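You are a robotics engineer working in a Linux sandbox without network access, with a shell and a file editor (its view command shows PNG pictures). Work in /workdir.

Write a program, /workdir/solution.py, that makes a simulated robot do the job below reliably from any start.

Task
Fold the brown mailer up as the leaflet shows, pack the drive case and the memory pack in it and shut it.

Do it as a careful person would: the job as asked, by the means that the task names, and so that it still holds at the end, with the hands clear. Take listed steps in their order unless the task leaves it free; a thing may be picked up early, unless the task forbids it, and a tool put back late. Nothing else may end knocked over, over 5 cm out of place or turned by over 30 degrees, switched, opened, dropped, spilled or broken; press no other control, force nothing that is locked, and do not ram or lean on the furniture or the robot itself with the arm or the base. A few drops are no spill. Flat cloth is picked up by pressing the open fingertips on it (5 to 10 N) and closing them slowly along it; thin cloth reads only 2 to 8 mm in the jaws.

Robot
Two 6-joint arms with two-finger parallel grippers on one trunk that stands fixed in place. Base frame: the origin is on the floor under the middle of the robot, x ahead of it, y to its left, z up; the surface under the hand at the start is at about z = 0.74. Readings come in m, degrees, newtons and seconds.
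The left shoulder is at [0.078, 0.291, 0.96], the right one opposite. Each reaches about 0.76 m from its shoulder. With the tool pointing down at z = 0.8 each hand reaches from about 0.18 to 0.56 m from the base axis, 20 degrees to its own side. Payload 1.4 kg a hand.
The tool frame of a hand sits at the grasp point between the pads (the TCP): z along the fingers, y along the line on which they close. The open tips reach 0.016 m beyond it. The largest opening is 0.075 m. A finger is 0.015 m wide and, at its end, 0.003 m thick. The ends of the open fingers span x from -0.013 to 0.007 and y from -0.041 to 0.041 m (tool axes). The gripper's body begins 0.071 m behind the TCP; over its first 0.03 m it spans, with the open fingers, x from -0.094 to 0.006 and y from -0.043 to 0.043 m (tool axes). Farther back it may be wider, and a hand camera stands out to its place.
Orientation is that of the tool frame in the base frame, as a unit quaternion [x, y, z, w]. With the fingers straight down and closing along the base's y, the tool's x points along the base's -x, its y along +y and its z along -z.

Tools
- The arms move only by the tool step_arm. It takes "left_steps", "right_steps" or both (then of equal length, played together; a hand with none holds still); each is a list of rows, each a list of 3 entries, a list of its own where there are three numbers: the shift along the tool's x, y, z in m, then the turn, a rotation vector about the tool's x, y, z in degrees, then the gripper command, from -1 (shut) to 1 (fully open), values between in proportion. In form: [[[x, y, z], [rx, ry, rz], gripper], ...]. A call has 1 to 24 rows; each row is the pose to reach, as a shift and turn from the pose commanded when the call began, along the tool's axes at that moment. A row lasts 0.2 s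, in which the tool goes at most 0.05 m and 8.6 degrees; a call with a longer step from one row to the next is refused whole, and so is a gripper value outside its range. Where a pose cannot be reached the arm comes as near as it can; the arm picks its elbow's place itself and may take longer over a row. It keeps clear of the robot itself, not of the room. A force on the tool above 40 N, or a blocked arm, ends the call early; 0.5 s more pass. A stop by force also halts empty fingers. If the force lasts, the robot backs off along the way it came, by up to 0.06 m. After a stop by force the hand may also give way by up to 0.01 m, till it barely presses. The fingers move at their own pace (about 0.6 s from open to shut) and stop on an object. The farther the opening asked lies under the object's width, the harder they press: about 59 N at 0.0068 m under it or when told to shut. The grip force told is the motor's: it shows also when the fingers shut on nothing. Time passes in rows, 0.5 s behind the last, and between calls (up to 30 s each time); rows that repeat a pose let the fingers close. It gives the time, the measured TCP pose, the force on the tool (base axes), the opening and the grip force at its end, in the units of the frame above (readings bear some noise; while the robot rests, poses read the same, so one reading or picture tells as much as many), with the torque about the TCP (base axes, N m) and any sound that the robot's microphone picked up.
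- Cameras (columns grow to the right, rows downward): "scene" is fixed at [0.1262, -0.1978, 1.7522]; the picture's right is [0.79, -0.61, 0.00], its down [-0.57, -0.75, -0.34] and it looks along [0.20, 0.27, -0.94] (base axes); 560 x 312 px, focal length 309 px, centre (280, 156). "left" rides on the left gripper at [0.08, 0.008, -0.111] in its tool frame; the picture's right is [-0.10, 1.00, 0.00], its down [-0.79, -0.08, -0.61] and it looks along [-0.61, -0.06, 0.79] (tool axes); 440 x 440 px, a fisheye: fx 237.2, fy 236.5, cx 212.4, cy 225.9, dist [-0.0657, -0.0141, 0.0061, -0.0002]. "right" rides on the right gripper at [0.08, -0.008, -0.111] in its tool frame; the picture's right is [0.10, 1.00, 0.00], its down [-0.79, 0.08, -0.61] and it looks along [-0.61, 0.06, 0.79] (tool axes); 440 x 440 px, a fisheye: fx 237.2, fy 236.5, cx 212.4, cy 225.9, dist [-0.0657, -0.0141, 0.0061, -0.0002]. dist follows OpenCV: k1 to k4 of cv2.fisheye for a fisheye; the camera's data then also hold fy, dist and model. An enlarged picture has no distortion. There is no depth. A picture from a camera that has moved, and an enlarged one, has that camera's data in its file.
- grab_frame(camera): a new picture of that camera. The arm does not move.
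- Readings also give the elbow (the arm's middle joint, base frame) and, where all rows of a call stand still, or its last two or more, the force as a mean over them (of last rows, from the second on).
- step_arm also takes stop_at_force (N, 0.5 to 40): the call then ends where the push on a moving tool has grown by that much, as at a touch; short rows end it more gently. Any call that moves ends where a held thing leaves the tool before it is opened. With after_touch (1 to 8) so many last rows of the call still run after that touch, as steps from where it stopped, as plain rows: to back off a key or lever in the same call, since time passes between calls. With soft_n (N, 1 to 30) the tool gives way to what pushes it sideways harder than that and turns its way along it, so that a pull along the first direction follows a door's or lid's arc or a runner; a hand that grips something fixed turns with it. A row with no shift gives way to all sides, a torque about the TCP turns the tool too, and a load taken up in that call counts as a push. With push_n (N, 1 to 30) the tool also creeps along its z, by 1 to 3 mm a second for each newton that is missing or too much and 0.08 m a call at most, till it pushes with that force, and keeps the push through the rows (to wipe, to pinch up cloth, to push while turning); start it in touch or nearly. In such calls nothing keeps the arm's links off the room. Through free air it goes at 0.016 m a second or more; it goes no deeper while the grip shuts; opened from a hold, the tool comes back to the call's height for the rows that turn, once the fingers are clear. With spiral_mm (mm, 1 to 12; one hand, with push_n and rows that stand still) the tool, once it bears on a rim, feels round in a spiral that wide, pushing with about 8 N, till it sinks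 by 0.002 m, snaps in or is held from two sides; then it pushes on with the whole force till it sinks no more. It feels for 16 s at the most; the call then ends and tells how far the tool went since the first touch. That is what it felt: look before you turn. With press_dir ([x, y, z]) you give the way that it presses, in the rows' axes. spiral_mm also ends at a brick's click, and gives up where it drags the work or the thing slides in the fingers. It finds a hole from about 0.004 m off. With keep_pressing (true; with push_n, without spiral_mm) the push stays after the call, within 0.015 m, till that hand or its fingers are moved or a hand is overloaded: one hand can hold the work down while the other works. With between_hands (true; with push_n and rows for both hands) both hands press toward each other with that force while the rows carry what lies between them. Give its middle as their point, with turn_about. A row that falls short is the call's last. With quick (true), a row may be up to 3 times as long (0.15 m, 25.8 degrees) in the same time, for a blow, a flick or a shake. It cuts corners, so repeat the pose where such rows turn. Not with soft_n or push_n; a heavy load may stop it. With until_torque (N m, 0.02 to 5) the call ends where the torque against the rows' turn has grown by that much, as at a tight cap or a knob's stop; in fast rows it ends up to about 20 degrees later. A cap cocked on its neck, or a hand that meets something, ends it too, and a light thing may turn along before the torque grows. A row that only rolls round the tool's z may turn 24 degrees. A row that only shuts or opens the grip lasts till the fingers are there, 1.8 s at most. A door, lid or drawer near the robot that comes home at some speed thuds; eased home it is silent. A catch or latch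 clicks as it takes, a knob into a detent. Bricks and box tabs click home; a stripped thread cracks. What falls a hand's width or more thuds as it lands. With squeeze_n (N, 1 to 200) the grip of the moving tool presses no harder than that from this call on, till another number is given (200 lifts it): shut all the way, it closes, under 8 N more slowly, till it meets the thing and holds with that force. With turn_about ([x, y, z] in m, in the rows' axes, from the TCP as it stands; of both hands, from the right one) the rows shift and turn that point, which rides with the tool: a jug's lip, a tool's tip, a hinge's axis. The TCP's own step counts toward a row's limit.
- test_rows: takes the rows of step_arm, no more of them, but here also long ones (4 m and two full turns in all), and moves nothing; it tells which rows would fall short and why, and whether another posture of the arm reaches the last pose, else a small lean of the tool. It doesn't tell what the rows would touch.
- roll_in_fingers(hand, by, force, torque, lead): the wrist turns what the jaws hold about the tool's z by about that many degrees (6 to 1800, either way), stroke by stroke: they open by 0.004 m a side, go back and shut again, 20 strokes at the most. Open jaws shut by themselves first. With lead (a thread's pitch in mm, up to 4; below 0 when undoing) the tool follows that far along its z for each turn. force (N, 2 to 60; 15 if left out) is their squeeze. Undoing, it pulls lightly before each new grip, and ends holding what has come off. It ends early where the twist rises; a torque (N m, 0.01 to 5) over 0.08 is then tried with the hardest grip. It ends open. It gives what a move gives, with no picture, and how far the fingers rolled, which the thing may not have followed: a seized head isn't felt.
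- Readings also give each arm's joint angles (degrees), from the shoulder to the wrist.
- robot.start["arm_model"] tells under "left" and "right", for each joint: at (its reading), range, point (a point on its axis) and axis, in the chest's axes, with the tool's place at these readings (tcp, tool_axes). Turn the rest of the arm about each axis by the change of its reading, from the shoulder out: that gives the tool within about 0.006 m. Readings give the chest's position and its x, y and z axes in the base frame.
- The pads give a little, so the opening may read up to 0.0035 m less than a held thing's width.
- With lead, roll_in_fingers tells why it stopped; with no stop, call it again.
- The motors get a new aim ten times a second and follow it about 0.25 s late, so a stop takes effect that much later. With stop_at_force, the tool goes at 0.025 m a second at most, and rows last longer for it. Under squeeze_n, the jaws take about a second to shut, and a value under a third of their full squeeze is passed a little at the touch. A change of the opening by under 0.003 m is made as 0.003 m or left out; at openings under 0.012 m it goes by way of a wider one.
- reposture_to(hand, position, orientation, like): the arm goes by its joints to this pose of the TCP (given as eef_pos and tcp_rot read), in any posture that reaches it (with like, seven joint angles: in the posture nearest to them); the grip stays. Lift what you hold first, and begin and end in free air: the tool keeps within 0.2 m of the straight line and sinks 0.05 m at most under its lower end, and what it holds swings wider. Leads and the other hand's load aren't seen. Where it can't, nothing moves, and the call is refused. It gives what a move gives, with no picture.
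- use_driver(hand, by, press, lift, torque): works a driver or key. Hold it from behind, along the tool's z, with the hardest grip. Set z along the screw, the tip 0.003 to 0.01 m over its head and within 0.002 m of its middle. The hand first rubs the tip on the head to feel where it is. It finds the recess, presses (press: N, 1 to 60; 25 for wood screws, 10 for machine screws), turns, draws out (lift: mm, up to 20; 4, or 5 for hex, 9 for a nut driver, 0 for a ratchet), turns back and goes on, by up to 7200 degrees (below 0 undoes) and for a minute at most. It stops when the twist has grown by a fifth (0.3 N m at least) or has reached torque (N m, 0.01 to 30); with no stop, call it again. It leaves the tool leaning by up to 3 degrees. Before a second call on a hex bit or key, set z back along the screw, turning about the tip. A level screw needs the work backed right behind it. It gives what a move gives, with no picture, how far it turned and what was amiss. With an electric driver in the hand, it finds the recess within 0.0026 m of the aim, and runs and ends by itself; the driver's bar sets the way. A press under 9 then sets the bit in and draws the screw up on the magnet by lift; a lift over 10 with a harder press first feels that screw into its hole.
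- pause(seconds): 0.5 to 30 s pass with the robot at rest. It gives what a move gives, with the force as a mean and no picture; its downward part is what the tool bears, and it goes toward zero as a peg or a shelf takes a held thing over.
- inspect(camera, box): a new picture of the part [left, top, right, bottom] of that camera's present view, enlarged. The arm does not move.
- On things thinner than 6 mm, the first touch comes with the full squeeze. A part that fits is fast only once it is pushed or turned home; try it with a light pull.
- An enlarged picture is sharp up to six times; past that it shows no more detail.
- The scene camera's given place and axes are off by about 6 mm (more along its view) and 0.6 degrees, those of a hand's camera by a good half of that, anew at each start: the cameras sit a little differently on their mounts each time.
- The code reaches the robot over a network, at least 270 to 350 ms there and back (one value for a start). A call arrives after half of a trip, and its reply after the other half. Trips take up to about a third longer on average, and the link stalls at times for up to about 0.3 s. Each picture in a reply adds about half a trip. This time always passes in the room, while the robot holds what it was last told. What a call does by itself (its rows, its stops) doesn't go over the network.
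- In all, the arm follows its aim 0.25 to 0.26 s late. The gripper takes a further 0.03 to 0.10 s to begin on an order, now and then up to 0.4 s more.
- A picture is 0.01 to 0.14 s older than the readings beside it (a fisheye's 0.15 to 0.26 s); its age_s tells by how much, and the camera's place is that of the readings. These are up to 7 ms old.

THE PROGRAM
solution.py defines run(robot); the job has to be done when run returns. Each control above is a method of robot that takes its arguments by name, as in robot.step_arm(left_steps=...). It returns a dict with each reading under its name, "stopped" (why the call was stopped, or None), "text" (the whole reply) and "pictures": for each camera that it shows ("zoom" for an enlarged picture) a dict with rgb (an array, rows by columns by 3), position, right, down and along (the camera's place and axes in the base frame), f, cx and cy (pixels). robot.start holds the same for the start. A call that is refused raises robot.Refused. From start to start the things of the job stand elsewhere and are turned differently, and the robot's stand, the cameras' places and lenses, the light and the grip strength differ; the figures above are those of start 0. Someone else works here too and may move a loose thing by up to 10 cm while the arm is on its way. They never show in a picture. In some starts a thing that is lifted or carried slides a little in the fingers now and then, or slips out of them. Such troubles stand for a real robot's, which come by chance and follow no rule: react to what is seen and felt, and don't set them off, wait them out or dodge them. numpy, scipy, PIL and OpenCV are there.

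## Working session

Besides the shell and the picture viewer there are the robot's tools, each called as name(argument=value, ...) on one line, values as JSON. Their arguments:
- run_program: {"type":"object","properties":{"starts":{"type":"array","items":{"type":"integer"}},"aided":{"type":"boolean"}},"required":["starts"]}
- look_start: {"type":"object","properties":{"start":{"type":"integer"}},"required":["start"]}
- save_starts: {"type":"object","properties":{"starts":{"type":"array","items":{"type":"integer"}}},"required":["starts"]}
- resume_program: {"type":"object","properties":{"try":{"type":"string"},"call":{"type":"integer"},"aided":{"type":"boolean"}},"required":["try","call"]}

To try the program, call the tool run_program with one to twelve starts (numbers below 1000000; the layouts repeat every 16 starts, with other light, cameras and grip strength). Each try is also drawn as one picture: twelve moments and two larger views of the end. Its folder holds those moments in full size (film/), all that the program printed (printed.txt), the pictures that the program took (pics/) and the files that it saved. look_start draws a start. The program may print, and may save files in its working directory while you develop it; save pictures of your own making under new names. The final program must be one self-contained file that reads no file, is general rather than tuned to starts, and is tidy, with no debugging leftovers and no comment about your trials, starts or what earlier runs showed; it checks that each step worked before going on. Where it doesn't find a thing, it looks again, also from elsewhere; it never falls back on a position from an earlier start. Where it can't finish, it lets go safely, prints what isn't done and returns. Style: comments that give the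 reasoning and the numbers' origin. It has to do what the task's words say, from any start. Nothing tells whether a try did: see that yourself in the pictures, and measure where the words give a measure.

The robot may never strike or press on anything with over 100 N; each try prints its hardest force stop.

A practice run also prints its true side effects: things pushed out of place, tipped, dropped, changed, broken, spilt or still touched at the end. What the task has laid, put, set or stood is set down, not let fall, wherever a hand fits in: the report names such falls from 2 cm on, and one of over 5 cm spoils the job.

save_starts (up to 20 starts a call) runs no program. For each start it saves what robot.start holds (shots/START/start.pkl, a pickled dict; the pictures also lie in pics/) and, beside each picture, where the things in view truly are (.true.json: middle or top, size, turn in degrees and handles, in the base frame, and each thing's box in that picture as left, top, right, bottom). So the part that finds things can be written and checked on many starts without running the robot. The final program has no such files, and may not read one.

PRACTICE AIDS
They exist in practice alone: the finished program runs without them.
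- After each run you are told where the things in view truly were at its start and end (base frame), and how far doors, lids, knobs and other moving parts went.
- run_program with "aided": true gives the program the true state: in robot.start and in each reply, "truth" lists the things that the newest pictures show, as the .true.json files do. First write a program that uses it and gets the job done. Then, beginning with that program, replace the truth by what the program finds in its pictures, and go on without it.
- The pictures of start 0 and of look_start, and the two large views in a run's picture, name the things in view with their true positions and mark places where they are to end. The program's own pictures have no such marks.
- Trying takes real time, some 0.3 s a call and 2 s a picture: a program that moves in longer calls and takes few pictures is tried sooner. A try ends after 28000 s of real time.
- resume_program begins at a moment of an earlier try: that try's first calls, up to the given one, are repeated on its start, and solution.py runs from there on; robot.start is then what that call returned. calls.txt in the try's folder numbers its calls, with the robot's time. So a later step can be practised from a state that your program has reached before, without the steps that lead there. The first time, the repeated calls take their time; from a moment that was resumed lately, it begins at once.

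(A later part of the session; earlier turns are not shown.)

```bash
cd /workdir && cat dev/src/10_geom.py dev/src/20_arm.py dev/src/30_view.py dev/src/40_mailer.py
```

```text
import re

import cv2
import numpy as np
from scipy.ndimage import map_coordinates
from scipy.spatial import cKDTree
from scipy.spatial.transform import Rotation

# Lengths are in mm throughout; metres appear only where the robot is spoken to.
TABLE = 740.0
X, Y, Z = np.eye(3)


class Failed(Exception):
    """A step could not be made to work."""


# ------------------------------------------------------------------ geometry

def unit(v):
    v = np.asarray(v, float)
    return v / np.linalg.norm(v, axis=-1, keepdims=True)


def cross(a, b):
    """np.cross without its overhead, which would dominate the arm's kinematics."""
    return a[..., [1, 2, 0]] * b[..., [2, 0, 1]] - a[..., [2, 0, 1]] * b[..., [1, 2, 0]]


def spin(v):
    """Rotation matrix of a rotation vector (radians)."""
    a = np.sqrt(v @ v)
    if a < 1e-12:
        return np.eye(3)
    x, y, z = v / a
    k = np.array([[0, -z, y], [z, 0, -x], [-y, x, 0]])
    return np.eye(3) + np.sin(a) * k + (1 - np.cos(a)) * k @ k


def rot(axis, deg):
    return spin(unit(axis) * np.radians(deg))


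def rotvec(R):
    v = np.array([R[2, 1] - R[1, 2], R[0, 2] - R[2, 0], R[1, 0] - R[0, 1]]) / 2
    s, c = np.sqrt(v @ v), (np.trace(R) - 1) / 2
    if c < -0.9:
        return Rotation.from_matrix(R).as_rotvec()
    return v if s < 1e-9 else v * np.arctan2(s, c) / s


def pose(p=(0, 0, 0), R=None):
    T = np.eye(4)
    T[:3, 3] = p
    if R is not None:
        T[:3, :3] = R
    return T


def twist(d):
    """Pose from a shift and a rotation vector."""
    return pose(d[:3], spin(d[3:]))


def inv(T):
    return pose(-T[:3, :3].T @ T[:3, 3], T[:3, :3].T)


def apply(T, P):
    return np.asarray(P, float) @ T[:3, :3].T + T[:3, 3]


def gap(A, B):
    """Shift and rotation vector, in the outer frame's axes, that take pose A to pose B."""
    return np.r_[B[:3, 3] - A[:3, 3], rotvec(B[:3, :3] @ A[:3, :3].T)]


def blend(A, B, f):
    d = gap(A, B) * f
    return pose(A[:3, 3] + d[:3], spin(d[3:]) @ A[:3, :3])


def apart(A, B):
    """Distance (mm) and angle (degrees) between two poses."""
    d = gap(A, B)
    return np.linalg.norm(d[:3]), np.degrees(np.linalg.norm(d[3:]))


def shifted(T, d):
    return pose(d) @ T


def polar(r, deg):
    return r * np.cos(deg * DEG), r * np.sin(deg * DEG)


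def steps(first, last, most):
    """Even steps of at most `most` from after `first` up to `last`."""
    return np.linspace(first, last, max(1, int(np.ceil(abs(last - first) / most))) + 1)[1:]


def grid(*spans, step):
    """Points that fill a box, given as a (low, high) span for each axis."""
    axes = [np.linspace(a, b, int(np.ceil((b - a) / step)) + 1) for a, b in spans]
    return np.stack(np.meshgrid(*axes), -1).reshape(-1, len(spans))


def on_table(x, y, yaw):
    return pose((x, y, TABLE), rot(Z, yaw))


def wrap(deg, period=360):
    return (deg + period / 2) % period - period / 2


def along_edges(chains, step):
    """Evenly spaced points on polylines, with the direction of the line at each."""
    points, ways = [], []
    for chain in chains:
        for a, b in zip(np.array(chain[:-1], float), np.array(chain[1:], float)):
            n = max(1, int(np.linalg.norm(b - a) / step))
            points += [a + (b - a) * (i + 0.5) / n for i in range(n)]
            ways += [unit(b - a)] * n
    return np.array(points), np.array(ways)


# ------------------------------------------------------------------ the arms

DEG = np.pi / 180
JOINTS = [0, 1, 3, 4, 5, 6]      # the third of the seven listed joints does not exist


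class Arm:
    """One arm: the kinematics that its readings follow, and where it truly is.

    The readings come from the motors. The true hand differs from them by what `error` holds:
    the place of the arm's foot (6), the joints' zeros (6), the camera's seat on the hand (6),
    the joints' sag per N m of weight (6) and their play (6). It is fitted anew at each start.
    """
    FOOT, ZERO, SEAT, SAG, PLAY = (slice(6 * i, 6 * i + 6) for i in range(5))
    # Usual values and spreads of the errors; the seat's are those given for the hand cameras.
    USUAL = np.r_[0, 0, 0, 0, -.7 * DEG, np.zeros(13), np.array([0, .06, .05, .4, .4, 0]) * DEG,
                  np.array([.16, .05, .01, .11, .09, .08]) * DEG]
    SPREAD = np.r_[[12] * 3, np.array([.2, .5, .2, .8, .8, .8, 2.5, 2.5, 2.5]) * DEG,
                   [3.5] * 3, [.3 * DEG] * 3, np.array([.001, .02, .03, .1, .15, .001]) * DEG,
                   [.025 * DEG] * 6]
    # A moving joint trails its command by its friction over its stiffness.
    FRICTION = np.array([.24, .76, .56, .40, .44, .44]) * DEG
    STIFFNESS = np.array([80, 80, 80, 10, 10, 10])                   # N m / rad

    def __init__(self, name, start):
        self.name, self.side = name, 1 if name == "left" else -1
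        model, chest = start["arm_model"][name], np.array(start["chest position"])
        self.home = np.radians(model["at"])[JOINTS]
        self.low, self.high = np.radians(model["range"])[JOINTS].T
        self.points = (np.array(model["point"])[JOINTS] + chest) * 1000
        self.axes = unit(np.array(model["axis"])[JOINTS])
        self.tool = pose((model["tcp"] + chest) * 1000,
                         Rotation.from_matrix(np.array(model["tool_axes"]).T).as_matrix())
        self.mount = inv(self.tool) @ stated_pose(start["pictures"][name])
        self.error = self.USUAL.copy()
        self.q = self.home.copy()           # motor angles as last read
        self.aim = self.home.copy()         # motor angles wanted at the end of the last move
        self.sent = self.home.copy()        # motor angles commanded to get there
        self.way = np.zeros(6)              # the way each joint last went
        self.goal = self.tool.copy()        # true pose wanted at the end of the last move
        self.load = np.zeros(3)             # force (N) with which the hand is meant to press
        self.grip, self.opening = 1.0, start[name + "_opening"] * 1000

    def chain(self, q):
        """Tool pose, joint points and joint axes of the ideal arm."""
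        R, t, points, axes = np.eye(3), np.zeros(3), np.empty((6, 3)), np.empty((6, 3))
        for i in range(6):
            points[i], axes[i] = R @ self.points[i] + t, R @ self.axes[i]
            R = R @ spin(self.axes[i] * (q[i] - self.home[i]))
            t = points[i] - R @ self.points[i]
        return pose(t, R) @ self.tool, points, axes

    def jacobian(self, q):
        T, points, axes = self.chain(q)
        return T, np.vstack([cross(axes, T[:3, 3] - points).T, axes.T])

    def weight_torques(self, q):
        """N m on each joint from point masses (kg) for upper arm, forearm, wrist and hand."""
        T, points, axes = self.chain(q)
        masses = (((points[1] + points[2]) / 2, 1.2, 2), ((points[2] + points[3]) / 2, 0.9, 3),
                  (points[4], 0.45, 4), (apply(T, (-40, 0, -110)), 0.9, 6))
        torque = np.zeros(6)
        for at, kg, n in masses:
            torque[:n] -= 9.81e-3 * kg * cross(axes[:n], at - points[:n])[:, 2]
        return torque

    def bend(self, q, way, error, torque=None):
        """How far the links are from the motors' angles."""
        torque = self.weight_torques(q) if torque is None else torque
        # Play is taken up behind the motion in the big joints, by the hand's weight in the wrist.
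        slack = np.r_[-way[:3], np.tanh(torque[3:] / 0.05)]
        return error[self.ZERO] + error[self.SAG] * torque + error[self.PLAY] * slack

    @staticmethod
    def foot(error):
        middle = pose((400, 0, TABLE))      # turned about the work, so shifts and turns decouple
        return middle @ twist(error[Arm.FOOT]) @ inv(middle)

    def true_pose(self, q=None, way=None, error=None, torque=None):
        q, way = self.q if q is None else q, self.way if way is None else way
        error = self.error if error is None else error
        return self.foot(error) @ self.chain(q + self.bend(q, way, error, torque))[0]

    def camera_seat(self, error=None):
        return self.mount @ twist((self.error if error is None else error)[self.SEAT])

    def ideal_angles(self, T, q, margin=0.0):
        """Angles near q that put the ideal arm at T, and by how much (about mm) it misses."""
        weight = np.array([1, 1, 1, 200, 200, 200])
        for _ in range(40):
            now, J = self.jacobian(q)
            miss, J = gap(now, T) * weight, J * weight[:, None]
            step = np.linalg.solve(J.T @ J + 20 * np.eye(6), J.T @ miss)
            new = np.clip(q + step * min(1, 0.35 / (np.abs(step).max() + 1e-12)),
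                          self.low + margin, self.high - margin)
            done, q = np.abs(new - q).max() < 2e-5, new
            if done:
                break
        return q, np.linalg.norm(miss)

    def angles_for(self, T, q, way=None):
        """Motor angles near q that truly put the hand at T, and the miss."""
        way = self.way if way is None else way
        links, miss = self.ideal_angles(inv(self.foot(self.error)) @ T, q, -0.2)
        q = links - self.bend(links, way, self.error)
        inside = np.clip(q, self.low + DEG, self.high - DEG)
        return inside, miss + 200 * np.abs(inside - q).max()

    def read(self, reply):
        """Motor angles from the rounded joint and pose readings together."""
        q = np.radians(reply[self.name + "_joint angles"])[JOINTS]
        T = pose(np.array(reply[self.name + "_eef_pos"]) * 1000,
                 Rotation.from_quat(reply[self.name + "_tcp_rot"]).as_matrix())
        now, J = self.jacobian(q)
        weight = 1 / np.array([.15, .15, .15, 6e-4, 6e-4, 6e-4])
        J = J * weight[:, None]
        self.q = q + np.linalg.solve(J.T @ J + np.eye(6) / (.03 * DEG) ** 2,
                                     J.T @ (gap(now, T) * weight))
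        self.opening = reply[self.name + "_opening"] * 1000
        self.force = np.array(reply[self.name + "_ft_force"])
        self.torque = np.array(reply[self.name + "_ft_torque"])

    def command_for(self, T, load):
        """Motor command that brings the hand to T next, pressing with `load` (N) at the tips.

        Each joint is led by its friction in the way it has to go, so that it does not trail.
        """
        q, miss = self.angles_for(T, self.aim)
        turn = q - self.aim
        way = np.where(np.abs(turn) > 0.04 * DEG, np.sign(turn), self.way)
        q = q + self.error[self.PLAY] * np.r_[(way - self.way)[:3], 0, 0, 0]
        self.aim, self.way, self.goal, self.load = q, way, T, np.asarray(load, float)
        return q + 0.85 * self.FRICTION * way + self.give(q, self.load), miss

    def loaded_pose(self):
        """The true pose, with the sag from what the hand now presses on."""
        pushed = self.jacobian(self.q)[1].T @ np.r_[self.force / 1000, self.torque]
        return self.true_pose(torque=self.weight_torques(self.q) + pushed)

    def tip(self):
        return apply(self.true_pose(), (0, 0, TIP))

    def tip_error(self):
        return self.tip() - apply(self.goal, (0, 0, TIP))

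    def give(self, q, load):
        """Turn of the soft joints under a force (N) at the fingertips, and a torque (N m) if given."""
        T, points, axes = self.chain(q)
        levers = np.c_[cross(axes, apply(T, (0, 0, TIP)) - points) / 1000, axes]
        return levers[:, :len(load)] @ load / self.STIFFNESS


# ------------------------------------------------------------------ pictures

TIP = 16.0      # the fingertips end this far beyond the tool's origin


def stated_pose(picture):
    axes = np.array([picture["right"], picture["down"], picture["along"]], float).T
    return pose(np.array(picture["position"]) * 1000, Rotation.from_matrix(axes).as_matrix())


class View:
    """A picture with its lens and the best known pose of its camera."""

    def __init__(self, picture, camera=None):
        self.lens, self.rgb = picture, np.asarray(picture["rgb"])
        self.camera = stated_pose(picture) if camera is None else camera
        smooth = cv2.GaussianBlur(self.rgb.astype(np.float32), (0, 0), 0.6)
        self.light = smooth.sum(2)
        self.red = smooth[..., 0] - smooth[..., 1]      # above zero on card, below on the mat

    def project(self, P, camera=None):
        lens = self.lens
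        x, y, z = apply(inv(self.camera if camera is None else camera), np.atleast_2d(P)).T
        if "dist" in lens:
            r, k = np.hypot(x, y), lens["dist"]
            a = np.arctan2(r, z)
            a2 = a * a
            s = a * (1 + a2 * (k[0] + a2 * (k[1] + a2 * (k[2] + a2 * k[3])))) / (r + 1e-9)
        else:
            s = 1 / np.maximum(z, 1e-3)
        return np.c_[lens["cx"] + lens["f"] * x * s, lens["cy"] + lens.get("fy", lens["f"]) * y * s]

    @staticmethod
    def sample(image, uv):
        """Values at picture coordinates, in which a pixel's middle is at 0.5."""
        return map_coordinates(image, [uv[..., 1] - .5, uv[..., 0] - .5], order=1, cval=0)

    def across(self, P, way, out, camera=None):
        """Where edge points appear, and the normal of the edge there on the side of `out`."""
        uv = self.project(P, camera)
        t = self.project(P + way, camera) - uv
        n = unit(np.c_[t[:, 1], -t[:, 0]] + 1e-9)
        return uv, n * np.sign(((self.project(P + out, camera) - uv) * n).sum(1))[:, None]


def strongest_step(profile, allowed, offsets, least):
    """Place of the steepest allowed fall in each profile, sampled every half pixel."""
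    fall = profile[:, 4:-8] - profile[:, 8:-4]
    offsets = offsets[6:-6]
    score = np.where(allowed, fall, 0) * (1 - 0.3 * (offsets / offsets[-1]) ** 2)
    rows, k = np.arange(len(fall)), score.argmax(1)
    found = (score[rows, k] > least) & (k > 0) & (k < len(offsets) - 1)
    k = np.clip(k, 1, len(offsets) - 2)
    a, b, c = fall[rows, k - 1], fall[rows, k], fall[rows, k + 1]
    return offsets[k] + 0.5 * np.clip((a - c) / np.minimum(2 * (a - 2 * b + c), -1e-6), -1, 1), found


def card_edges(view, uv, n, reach):
    """How far along n from uv brown card gives way to green mat, and where it does at all."""
    offsets = np.arange(-reach - 3, reach + 3.01, 0.5)
    at = uv[:, None] + offsets[None, :, None] * n[:, None]
    red = view.sample(view.red, at)
    hue = red / (view.sample(view.light, at) + 60)
    return strongest_step(red, (hue[:, :-12] > 0.02) & (hue[:, 12:] < -0.025), offsets, 10)


def finger_edges(view, uv, n, reach):
    """The same for a dark finger against anything lighter."""
    offsets = np.arange(-reach - 3, reach + 3.01, 0.5)
    light = view.sample(view.light, uv[:, None] + offsets[None, :, None] * n[:, None])
    return strongest_step(-light, light[:, :-12] < 0.75 * light[:, 12:], offsets, 25)


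def solve_robust(residual, x, steps, pull, scale, rounds=4):
    """Gauss-Newton that lets residuals far over `scale` go.

    `pull` is the prior as (mean, spread). Returns the solution, its information matrix and
    the residuals.
    """
    mean, spread = pull
    for _ in range(rounds):
        r = residual(x)
        J = np.array([(residual(x + d) - r) / d.sum() for d in np.diag(steps)]).T
        weighted = J / (scale ** 2 + r ** 2)[:, None]
        info = weighted.T @ J
        x = x - np.linalg.solve(info + np.diag(spread ** -2.0),
                                weighted.T @ r + (x - mean) / spread ** 2)
    return x, info, residual(x)


# ------------------------------------------------------------------ the mailer

# The mailer's frame lies under the middle of its floor: x toward the lid, y to the left, z up.
# Sizes were measured on rectified pictures of the flat blank.
THICK = 2.8


def mirrored(half):
    return half + [(x, -y) for x, y in reversed(half)]


def make_panels():
    """name: (parent, a point of the crease, the crease's axis, outline in the flat blank)."""
    ear = [(57.3, 90), (57.3, 135.8), (61.2, 139.8), (97, 139.8), (111.2, 114.8), (112.7, 90)]
    panels = {
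        "floor": (None, None, None, mirrored([(-54, 93), (54, 93)])),
        "front": ("floor", (-54, 0), Y, mirrored(
            [(-104, 1), (-105.5, 5.5), (-109.5, 9.5), (-115, 11), (-115, 90.2), (-54, 90.2)])),
        "back": ("floor", (54, 0), -Y, mirrored([(54, 90.2), (115.2, 90.2)])),
        "lid": ("back", (115.2, 0), -Y, mirrored([(115.2, 82.3), (219.5, 82.3)])),
        "flap": ("lid", (219.5, 0), -Y, mirrored(
            [(219.5, 77.3), (252, 77.3), (260, 75.7), (267.6, 70.5), (272, 63.3), (273.7, 55.5)])),
    }
    for s in (1, -1):
        for name, parent, y, outline in (
                ("front ear", "front", 90, [(-x, y) for x, y in reversed(ear)]),
                ("back ear", "back", 90, ear),
                ("outer", "floor", 93, [(-55.4, 93), (-55.4, 154.4), (55.4, 154.4), (55.4, 93)]),
                ("top", ("outer", s), 154.2, [(-51.3, 154.2), (-51, 161), (51, 161), (51.3, 154.2)]),
                ("inner", ("top", s), 161, [(-51, 161), (-48.2, 219.8), (48.2, 219.8), (51, 161)]),
                ("wing", "lid", 82, [(118, 82), (119, 90.5), (123, 99.6), (128.4, 107.4),
                                     (136.9, 116.1), (148.6, 125.4), (162, 133.7), (194.3, 133.7),
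                                     (212.7, 82)])):
            panels[name, s] = (parent, (0, s * y), s * X, [(x, s * y) for x, y in outline[::s]])
    return panels


PANELS = make_panels()


class Mailer:
    """Where the mailer lies and how far each crease is folded (degrees; 90 in the shut box)."""

    def __init__(self, place):
        self.place = np.array(place, float)         # x, y, and the turn about z in degrees
        self.fold = {name: 0.0 for name in PANELS if name != "floor"}

    @property
    def frame(self):
        return on_table(*self.place)

    def hand(self, side, at, heading, lean=0.0, toward=0.0, point=(0, 0, TIP)):
        """As hand(), in the mailer's frame and with the tool's `point` at `at`.

        The figures are those for the left side; on the right (side -1) all is mirrored.
        """
        T = hand(np.multiply(at, (1, side, 1)), side * heading, lean, side * toward)
        return self.frame @ T @ pose(TIP * Z - np.multiply(point, (1, side, 1)))

    def panel_poses(self, changes=None, frame=None):
        """For each panel, the pose that takes points of the flat blank to where they are now."""
        fold = {**self.fold, **(changes or {})}
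        poses = {"floor": self.frame if frame is None else frame}
        for name, (parent, at, axis, _) in PANELS.items():
            if parent:
                R, at = spin(axis * fold[name] * DEG), np.r_[at, THICK / 2]
                poses[name] = poses[parent] @ pose(at - R @ at, R)
        return poses

    def points(self):
        """Points all over the card as it stands."""
        return np.concatenate([apply(T, SHEETS[name]) for name, T in self.panel_poses().items()])


def sheet_points(outline, step=7.0):
    corners = np.float32(outline)
    filling = [p for p in grid(*zip(corners.min(0), corners.max(0)), step=step)
               if cv2.pointPolygonTest(corners, tuple(map(float, p)), False) > 0]
    P = np.array([*filling, *along_edges([outline + outline[:1]], step)[0]])
    return np.c_[P, np.full(len(P), THICK / 2)]


SHEETS = {name: sheet_points(panel[3]) for name, panel in PANELS.items()}


def rim_samples(step=4.0):
    """Points on the flat blank's rim, the way the rim runs there, and its outward normal."""
    solids = [np.float32(p[3]) for p in PANELS.values()]
    points, ways = along_edges([p[3] + p[3][:1] for p in PANELS.values()], step)
    out = np.c_[-ways[:, 1], ways[:, 0]]
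    free = [all(cv2.pointPolygonTest(s, tuple(p + n * d), False) < 0 for s in solids for d in (1, 4))
            for p, n in zip(points, out)]
    return tuple(np.c_[a[free], np.zeros(sum(free))] for a in (points, ways, out))


RIM = rim_samples()
POSE_STEPS = np.r_[[1e-2] * 3, [1e-4] * 3]


def rim_targets(view, camera, reach):
    """Rim points of the flat blank, seen from `camera` in its frame, and the edges found."""
    P, way, out = RIM
    turned_away = ((camera[:3, 3] - P) * out).sum(1) < 0    # then the upper corner is the outline
    P = P + np.outer(turned_away * THICK, Z)
    uv, n = view.across(P, way, out, camera)
    shift, found = card_edges(view, uv, n, reach)
    return P[found], n[found], ((uv * n).sum(1) + shift)[found]


def camera_from_blank(view, camera, reaches=(24, 16, 10, 6, 4, 3, 3)):
    """The camera's pose in the flat blank's frame, its information matrix, and the fit's count."""
    info, count = np.zeros((6, 6)), 0
    for reach in reaches:
        P, n, target = rim_targets(view, camera, reach)
        if len(P) < 30:
            return camera, info, 0
        x, info, r = solve_robust(
            lambda x: (view.project(P, camera @ twist(x)) * n).sum(1) - target, np.zeros(6),
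            POSE_STEPS, (np.zeros(6), np.r_[[8] * 3, [4 * DEG] * 3]), max(0.5, reach / 6), 3)
        camera, count = camera @ twist(x), int((np.abs(r) < 0.7).sum())
    return camera, info, count


def finger_outline():
    """Points on the outline of the open fingers, as the hand's own camera sees it (tool frame)."""
    lines = (((6.1, 2.45, 13), (6.1, 6.35, -9), 6, Y), ((6.1, 8.65, -16), (6.1, 20.8, -45), 6, Y),
             ((-13.1, 0, 9), (-35.9, 0, -25), 10, -Y), ((6.1, 0.8, 15.5), (6.1, 1.2, 15.5), 3, Z))
    rows = [(p * (1, s, 1), unit(np.subtract(b, a)) * (1, s, 1), out * (1, s, 1))
            for s in (1, -1) for a, b, n, out in lines for p in np.linspace(a, b, n) + 38.1 * Y]
    return tuple(np.array(column) for column in zip(*rows))


def seat_from_fingers(arm, views):
    """The camera's seat error from pictures of the wide open fingers, with its information."""
    P, way, out = finger_outline()
    x, prior = np.zeros(6), (np.zeros(6), Arm.SPREAD[Arm.SEAT])
    for reach in (12, 6, 3, 2, 2):
        uv, n = views[0].across(P, way, out, arm.mount @ twist(x))
        shifts = np.ma.array([np.ma.array(shift, mask=~found) for shift, found in
                              (finger_edges(view, uv, n, reach) for view in views)])
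        shift = np.ma.median(shifts, 0)
        ok, target = ~np.ma.getmaskarray(shift), (uv * n).sum(1) + shift.filled(0)
        x, info, _ = solve_robust(
            lambda x: ((views[0].project(P, arm.mount @ twist(x)) * n).sum(1) - target)[ok],
            x, POSE_STEPS, prior, max(0.4, reach / 6))
    return x, info


def whitener(info, floor):
    """Matrix that scales a 6-vector by its uncertainty: that of `info`, plus `floor`."""
    cover = np.linalg.inv(info + np.diag(1e-4 / floor ** 2)) + np.diag(floor ** 2)
    return np.linalg.cholesky(np.linalg.inv(cover)).T


def fit_arms(arms, sights, seats, place, place_spread):
    """Fit both arms' errors and the blank's place to sights of the flat blank.

    A sight is (arm, motor angles, ways, camera pose in the blank's frame, information).
    """
    size = len(Arm.USUAL)
    floor = np.r_[[.3] * 3, [.06 * DEG] * 3]        # what the model of the arm leaves unexplained
    rows = [(arm, q, way, arm.weight_torques(q), inv(camera), whitener(info, floor))
            for arm, q, way, camera, info in sights]

    def residual(x):
        errors = {arm: x[3 + i * size:3 + (i + 1) * size] for i, arm in enumerate(arms)}
        to_blank, r = inv(on_table(*x[:3])), []
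        for arm, q, way, torque, from_seen, white in rows:
            e = errors[arm]
            D = from_seen @ to_blank @ arm.true_pose(q, way, e, torque) @ arm.camera_seat(e)
            r.append(white @ gap(np.eye(4), D))
        for arm, (seat, info) in seats.items():
            r.append(whitener(info, floor / 3) @ (errors[arm][Arm.SEAT] - seat))
        return np.concatenate(r) / 3        # so that the robust fit lets go from 3 sigma on

    spread = np.r_[place_spread, np.tile(Arm.SPREAD, len(arms))]
    prior = np.r_[place, np.tile(Arm.USUAL, len(arms))], 3 * spread
    x = np.concatenate([place] + [arm.error for arm in arms])
    for scale in (30, 4, 1):
        x, _, r = solve_robust(lambda x: residual(x) / scale, x, spread / 100,
                               (prior[0], prior[1] * scale), 1, 1 if scale > 1 else 2)
    for i, arm in enumerate(arms):
        arm.error = x[3 + i * size:3 + (i + 1) * size]
    return x[:3], 3 * r


def place_flat(views, place, reaches=(14, 8, 4, 3)):
    """The flat blank's place from calibrated views, and how many rim points bear it out."""
    place = np.array(place, float)
    for reach in reaches:
        seen = [(v, *rim_targets(v, inv(on_table(*place)) @ v.camera, reach)) for v in views]
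        place, _, r = solve_robust(
            lambda x: np.concatenate([(v.project(apply(on_table(*x), P)) * n).sum(1) - target
                                      for v, P, n, target in seen]),
            place, np.full(3, 1e-2), (place, np.array([20, 20, 10.])), max(0.7, reach / 5), 3)
    return place, int((np.abs(r) < 1.5).sum())
```

```bash
cd /workdir && cat dev/src/50_rig.py dev/src/55_free.py dev/src/60_calib.py dev/src/70_fold.py
```

```text
# ------------------------------------------------------------------ moving

DOWN = np.diag([-1.0, 1.0, -1.0])       # fingers straight down, camera toward the robot
NO_LOAD = np.zeros(3)


def stroke(A, B, speed, turn=6.0):
    """Poses on the straight way from A to B, `speed` mm or `turn` degrees from row to row."""
    mm, deg = apart(A, B)
    n = max(1, int(np.ceil(max(mm / speed, deg / turn))))
    return [blend(A, B, (i + 1) / n) for i in range(n)]


class Rig:
    """Both arms, moved by true poses, and the cameras."""
    clicks, slipped = 0, False

    def __init__(self, robot):
        self.robot = robot
        self.left, self.right = self.arms = [Arm(n, robot.start) for n in ("left", "right")]
        self.reply = robot.start

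    def send(self, commands, **options):
        """Play motor commands, {arm: [(angles, grip), ...]}; the shorter list waits at its end.

        Returns whether they were played to the end.
        """
        todo, length = dict(commands), max(map(len, commands.values()))
        done = 0
        while done < length:
            rows, origins, counts = self.rows(todo, done, length)
            self.take(self.robot.step_arm(**options, **{
                arm.name + "_steps": [[(D[:3, 3] / 1000).tolist(), (rotvec(D[:3, :3]) / DEG).tolist(), grip]
                                      for D, grip in ((inv(origins[arm]) @ T, g) for T, _, g in part)]
                for arm, part in rows.items()}))
            for arm, part in rows.items():
                arm.sent = arm.ideal_angles(*part[-1][:2], -0.2)[0]
            why = self.reply["stopped"] or ""
            if not why and "out of reach" not in self.reply["text"]:
                done = counts[-1]
                continue
            print("stopped:", why or re.search(".*out of reach.*", self.reply["text"])[0])
            for arm in self.arms:       # a stop makes the measured poses the commanded ones
                todo.setdefault(arm, [(arm.sent, arm.grip)])
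                arm.sent = arm.q.copy()
            if "left the tool" not in why:
                for arm in self.arms:
                    arm.aim, arm.goal, arm.load = arm.q.copy(), arm.true_pose(), NO_LOAD
                return False
            # Card that only brushed both open fingers counts as a held thing: just go on.
            done = ([done] + counts)[int(re.search(r"row (\d+)", why)[1]) - 1]
            self.slipped = True
        return True

    @staticmethod
    def rows(commands, first, length):
        """Up to 24 rows within the limits of 50 mm and 8.6 degrees, from command `first` on.

        Also returns the poses they begin from and, for each row, how many commands it completes.
        """
        origins = {arm: arm.chain(arm.sent)[0] for arm in commands}
        rows, counts, last = {arm: [] for arm in commands}, [], dict(origins)
        for i in range(first, min(length, first + 24)):
            now = {arm: c[min(i, len(c) - 1)] for arm, c in commands.items()}
            ends = {arm: arm.chain(q)[0] for arm, (q, _) in now.items()}
            n = max(len(stroke(last[arm], ends[arm], 48, 8.3)) for arm in now)
            for arm, (q, grip) in now.items():
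                rows[arm] += [(blend(last[arm], ends[arm], (k + 1) / n), q, float(grip)) for k in range(n)]
            counts, last = counts + [i] * (n - 1) + [i + 1], ends
        return {arm: part[:24] for arm, part in rows.items()}, origins, counts[:24]

    def take(self, reply):
        self.reply = reply
        heard = re.search(r"heard: .*", reply["text"])
        if heard:
            print(heard[0])
            self.clicks += heard[0].count("click")
        for arm in self.arms:
            arm.read(reply)

    def move(self, paths, **options):
        """Take each arm through its waypoints: poses, or (pose, load) or (pose, load, grip)."""
        commands = {}
        for arm, path in paths.items():
            commands[arm] = []
            for point in path:
                T, load, arm.grip = (*point, arm.grip)[:3] if isinstance(point, tuple) \
                    else (point, NO_LOAD, arm.grip)
                q, miss = arm.command_for(T, load)
                if miss > 3:
                    print("out of reach", arm.name, round(miss), T[:3, 3].round(), np.degrees(q).round())
                commands[arm].append((np.clip(q, arm.low, arm.high), arm.grip))
        return self.send(commands, **options)

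    def settle(self, *arms, within=0.8):
        """In free air: nudge the joints that stuck short of their aim."""
        for _ in range(3):
            commands = {}
            for arm in arms:
                if np.linalg.norm(arm.tip_error()) > within:
                    short = arm.aim - arm.q
                    way = np.where(np.abs(short) > 0.05 * DEG, np.sign(short), 0)
                    q = np.where(way == 0, arm.sent, np.where(
                        way == arm.way, arm.sent + short, arm.aim + 0.8 * arm.FRICTION * way))
                    arm.way = np.where(way == 0, arm.way, way)
                    arm.aim = arm.angles_for(arm.goal, arm.aim)[0]
                    commands[arm] = [(q, arm.grip)]
            if not commands:
                return
            self.send(commands)

    def swing(self, arm, T, speed=35):
        """Poses from the arm's present goal to T: the tips go straight, the joints turn evenly."""
        goal = arm.angles_for(T, arm.aim)[0]
        ends = [apply(P, TIP * Z) for P in (arm.goal, T)]

        def at(f):
            R = arm.true_pose(arm.aim + (goal - arm.aim) * f)[:3, :3]
            return pose(ends[0] + (ends[1] - ends[0]) * f - TIP * R[:, 2], R)

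        way = [at(f) for f in np.linspace(0, 1, 9)]
        n = max(1, int(np.ceil(8 * max(max(mm / speed, deg / 7.5)
                                       for mm, deg in map(apart, way, way[1:])))))
        return [at((i + 1) / n) for i in range(n - 1)] + [T]

    def look(self, arm):
        """A picture from a hand's camera, with the calibrated pose of that camera."""
        self.seen = self.robot.grab_frame(camera=arm.name)
        view = View(self.seen["pictures"][arm.name])
        view.q = arm.ideal_angles(view.camera @ inv(arm.mount), arm.q, -0.2)[0]
        view.way = np.tanh((arm.sent - view.q) / 0.002)
        view.camera = arm.true_pose(view.q, view.way) @ arm.camera_seat()
        return view




# ------------------------------------------------------------------ free air

# The hand's shape in the tool frame, from its stated sizes and its own camera's pictures.
# A finger is a blade: straight on the camera's side, sloping to the motor on the other.
FINGER = np.array([(x, y, z) for z in (16, 8, 0, -10, -20, -30, -40, -50, -60, -70)
                   for x, in grid((np.interp(z, (-50, -28, 16), (-94, -48, -5)), 6.5), step=14)
                   for y in (0, np.interp(z, (-62, -45, -16, 16), (30, 21, 8.7, 2.4)))])
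HOUSING = np.concatenate([grid((-94, 6), (-48, 48), (-105, -71), step=20),
                          grid((-78, -10), (-34, 34), (-160, -125), step=24),
                          grid((10, 50), (-8, 8), (-135, -118), step=20),
                          grid((70, 100), (-24, 24), (-138, -102), step=18)])
# Spheres (middle, radius) that the robot keeps clear of its own stand, as test_rows tells.
GUARDED = np.array([(86, 7, -121, 33), (30, 0, -128, 30), (-34, 0, -60, 85), (-35, 0, -155, 57),
                    (0, -32, 0, 35), (0, 32, 0, 35)], float)


def hand_points(T, opening):
    finger = FINGER + opening / 2 * Y
    return apply(T, np.concatenate([finger, finger * (1, -1, 1), HOUSING]))


def forearm_points(arm, q):
    """Points along the middle of the forearm and the wrist, which are 38 mm thick about it."""
    T, joints, _ = arm.chain(q + arm.bend(q, arm.way, arm.error))
    line = apply(arm.foot(arm.error), [*joints[2:5], apply(T, (-44, 0, -150))])
    return along_edges([line], 25)[0]


def gap_to_stand(T):
    P = apply(T, GUARDED[:, :3])
    a, b = P[:, 0] - 146, np.abs(P[:, 2] - 824) - 26
    inside = np.minimum(np.maximum(a, b), 0)
    return (np.hypot(np.maximum(a, 0), np.maximum(b, 0)) + inside - GUARDED[:, 3]).min()


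def free_way(rig, arm, T, things, wanted=22.0):
    """Poses that take the arm to T, `wanted` mm clear of the points `things` and of the robot.

    Near an end that is itself closer, the way only must not get any closer than that.
    """
    other = rig.arms[arm is rig.left]
    opening = max(arm.opening, 37.5 * (arm.grip + 1))
    solids = ((cKDTree(things), 0), (cKDTree(hand_points(other.goal, other.opening)), 12),
              (cKDTree(forearm_points(other, other.aim)), 45))

    def gaps(P, q):
        hand, links = hand_points(P, opening), forearm_points(arm, q)
        near = [min(tree.query(hand, distance_upper_bound=110)[0].min(),
                    tree.query(links, distance_upper_bound=150)[0].min() - 38) - radius
                for tree, radius in solids]
        return np.array([*near, gap_to_stand(P), hand[:, 2].min() - TABLE])

    ends = gaps(arm.goal, arm.aim), gaps(T, arm.angles_for(T, arm.aim)[0])
    needed, best = np.minimum(*ends) - 4, (-np.inf, None)
    detours = [np.array([back, out * arm.side, up]) for up in (0, 45, 90, 150, 220)
               for out in (0, 70, 150) for back in (0, -70)]
    for detour in sorted(detours, key=np.linalg.norm):
        level = max(arm.goal[2, 3], T[2, 3])
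        stops = [shifted(P, detour + (level - P[2, 3]) * Z) for P in (arm.goal, T)]
        stops = [T] if not detour.any() else stops + [T]
        way, start, q = [], arm.goal, arm.aim
        for stop in stops:
            leg, q = swing(arm, start, q, stop)
            way, start = way + leg, stop
        worst = -np.inf if any(miss > 2 for *_, miss in way) else np.inf
        tips = np.array([P[:3, 3] for P, *_ in way])
        from_ends = np.linalg.norm(tips[:, None] - [arm.goal[:3, 3], T[:3, 3]], axis=2).min(1)
        for (P, q, _), mm in zip(way, from_ends):
            if worst < best[0]:
                break
            worst = min(worst, (gaps(P, q) - np.minimum(needed + 0.1 * mm, wanted)).min())
        if best[1] is None or worst > best[0] + 1.5 or worst >= 0:
            best = worst, way
        if worst >= 0:
            break
    print("      way", arm.name, len(best[1]), round(best[0], 1), detour) if best[0] < 0 else None
    return [P for P, *_ in best[1]]


def swing(arm, A, q, B, speed=24):
    """The way from pose A, at angles q, to pose B: the tips go straight, the joints turn evenly.

    Returns (pose, angles, miss) for each row, and the angles at B.
    """
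    goal = arm.angles_for(B, q)[0]
    ends = [apply(P, TIP * Z) for P in (A, B)]

    def at(f):
        R = B[:3, :3] if f == 1 else arm.true_pose(q + (goal - q) * f)[:3, :3]
        return pose(ends[0] + (ends[1] - ends[0]) * f - TIP * R[:, 2], R)

    coarse = [at(f) for f in np.linspace(0, 1, 5)]
    n = 4 * max(max(mm / speed, deg / 7.5) for mm, deg in map(apart, coarse, coarse[1:]))
    rows = []
    for f in steps(0, 1, 1 / max(n, 1)):
        rows.append((at(f), *arm.angles_for(at(f), q + (goal - q) * f)))
    return rows, goal
# ------------------------------------------------------------------ calibration

def hand(tip, heading, lean=0.0, toward=0.0):
    """Tool pose with the fingertips at `tip`.

    The camera looks toward `heading` (degrees about z); the fingers point down, and by `lean`
    degrees toward the direction `toward`.
    """
    R = rot(rot(Z, toward) @ -Y, lean) @ rot(Z, heading) @ DOWN
    return pose(np.asarray(tip, float) - TIP * R[:, 2], R)


def park(rig, *arms):
    rig.move({arm: rig.swing(arm, hand((280, 430 * arm.side, 960), 0)) for arm in arms})


def calibrate(rig, place):
    """Picture the flat blank from several postures of each arm and fit the arms' errors."""
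    sights, seats = [], {}
    middle = apply(on_table(*place), (60, 0, 0))
    park(rig, *rig.arms)
    for arm in rig.arms:
        s, views = arm.side, []
        # (x, y from the blank's middle, height, heading, lean, toward), as for the left arm
        for dx, dy, z, heading, lean, toward in (
                (-90, 120, 130, -50, 0, 0), (-120, 20, 70, -10, 25, 0), (-60, 150, 60, -110, 35, -90),
                (20, 100, 90, -150, 10, -120), (-20, 30, 70, -70, 20, -30), (-130, -40, 70, 30, 30, -40),
                (-80, 80, 100, 10, 20, -100)):
            T = hand(middle + (dx, s * dy, z), s * heading, lean, s * toward)
            if arm.angles_for(T, arm.aim)[1] > 1:
                print("skip", arm.name, dx, dy)
                continue
            rig.move({arm: rig.swing(arm, T) + [T]})
            view = rig.look(arm)
            guess = inv(on_table(*place)) @ view.camera
            tries = [(0, 0)] if views else [(0, 0), (4, 0), (-4, 0), (0, 4), (0, -4)]
            camera, info, count = max(
                (camera_from_blank(view, guess @ twist(np.array([0, 0, 0, a, b, 0]) * DEG))
                 for a, b in tries), key=lambda fit: fit[2])
            print(arm.name, count, gap(guess, camera)[:3])
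            if count > 100:
                views.append(view)
                sights.append((arm, view.q, view.way, camera, info))
                if len(views) == 1:
                    place = fit_arms(rig.arms, sights, seats, place, np.array([8, 8, 1.]))[0]
        seats[arm] = seat_from_fingers(arm, views)
        park(rig, arm)
    place, r = fit_arms(rig.arms, sights, seats, place, np.array([8, 8, 1.]))
    print("calibration", place, r.reshape(-1, 6).std(0))
    for arm in rig.arms:
        arm.goal = arm.true_pose(arm.aim)
    return place




# ------------------------------------------------------------------ ways of handling the card

OPEN, SHUT = 1.0, -1.0
PAD = np.array([0, 38.1, TIP])      # the end of a pad of the open hand


def come_down(rig, arm, T, force, grip, above=30):
    """Bring the fingertips down to T from above and press there."""
    arm.grip, over = grip, shifted(T, above * Z)
    rig.move({arm: rig.swing(arm, over) + [over] + stroke(over, T, 7) 
              + [(T, -f * force * Z) for f in (0.4, 0.8, 1)]})


def rise(rig, arm, by=40):
    rig.move({arm: [arm.goal] + stroke(arm.goal, shifted(arm.goal, by * Z), 20)})


def drag(rig, box, goal, spots):
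    """Slide the blank to the place `goal` under a fingertip of each hand, set on `spots`."""
    move = np.r_[goal[:2] - box.place[:2], wrap(goal[2] - box.place[2])]
    n = int(max(np.linalg.norm(move[:2]) / 8, abs(move[2]) / 2.5)) + 1
    overs, paths = {}, {}
    for arm, spot in spots.items():
        tips = [apply(on_table(*(box.place + move * i / n)), np.r_[spot, THICK]) for i in range(n + 1)]
        poses = [hand(tip, -20 * arm.side, 20, -45 * arm.side) for tip in tips]
        over, arm.grip = shifted(poses[0], 30 * Z), SHUT
        overs[arm] = rig.swing(arm, over)
        paths[arm] = stroke(over, poses[0], 7) + [(poses[0], -6 * Z)] * 2
        paths[arm] += [(T, 3 * unit(b - a + 1e-9) - 6 * Z) for T, a, b in zip(poses[1:], tips, tips[1:])]
        paths[arm] += [paths[arm][-1], (poses[-1], -3 * Z), poses[-1]] + stroke(poses[-1], shifted(poses[-1], 40 * Z), 20)
    rig.move(overs)
    rig.move(paths)
    box.place = np.array(goal, float)
```

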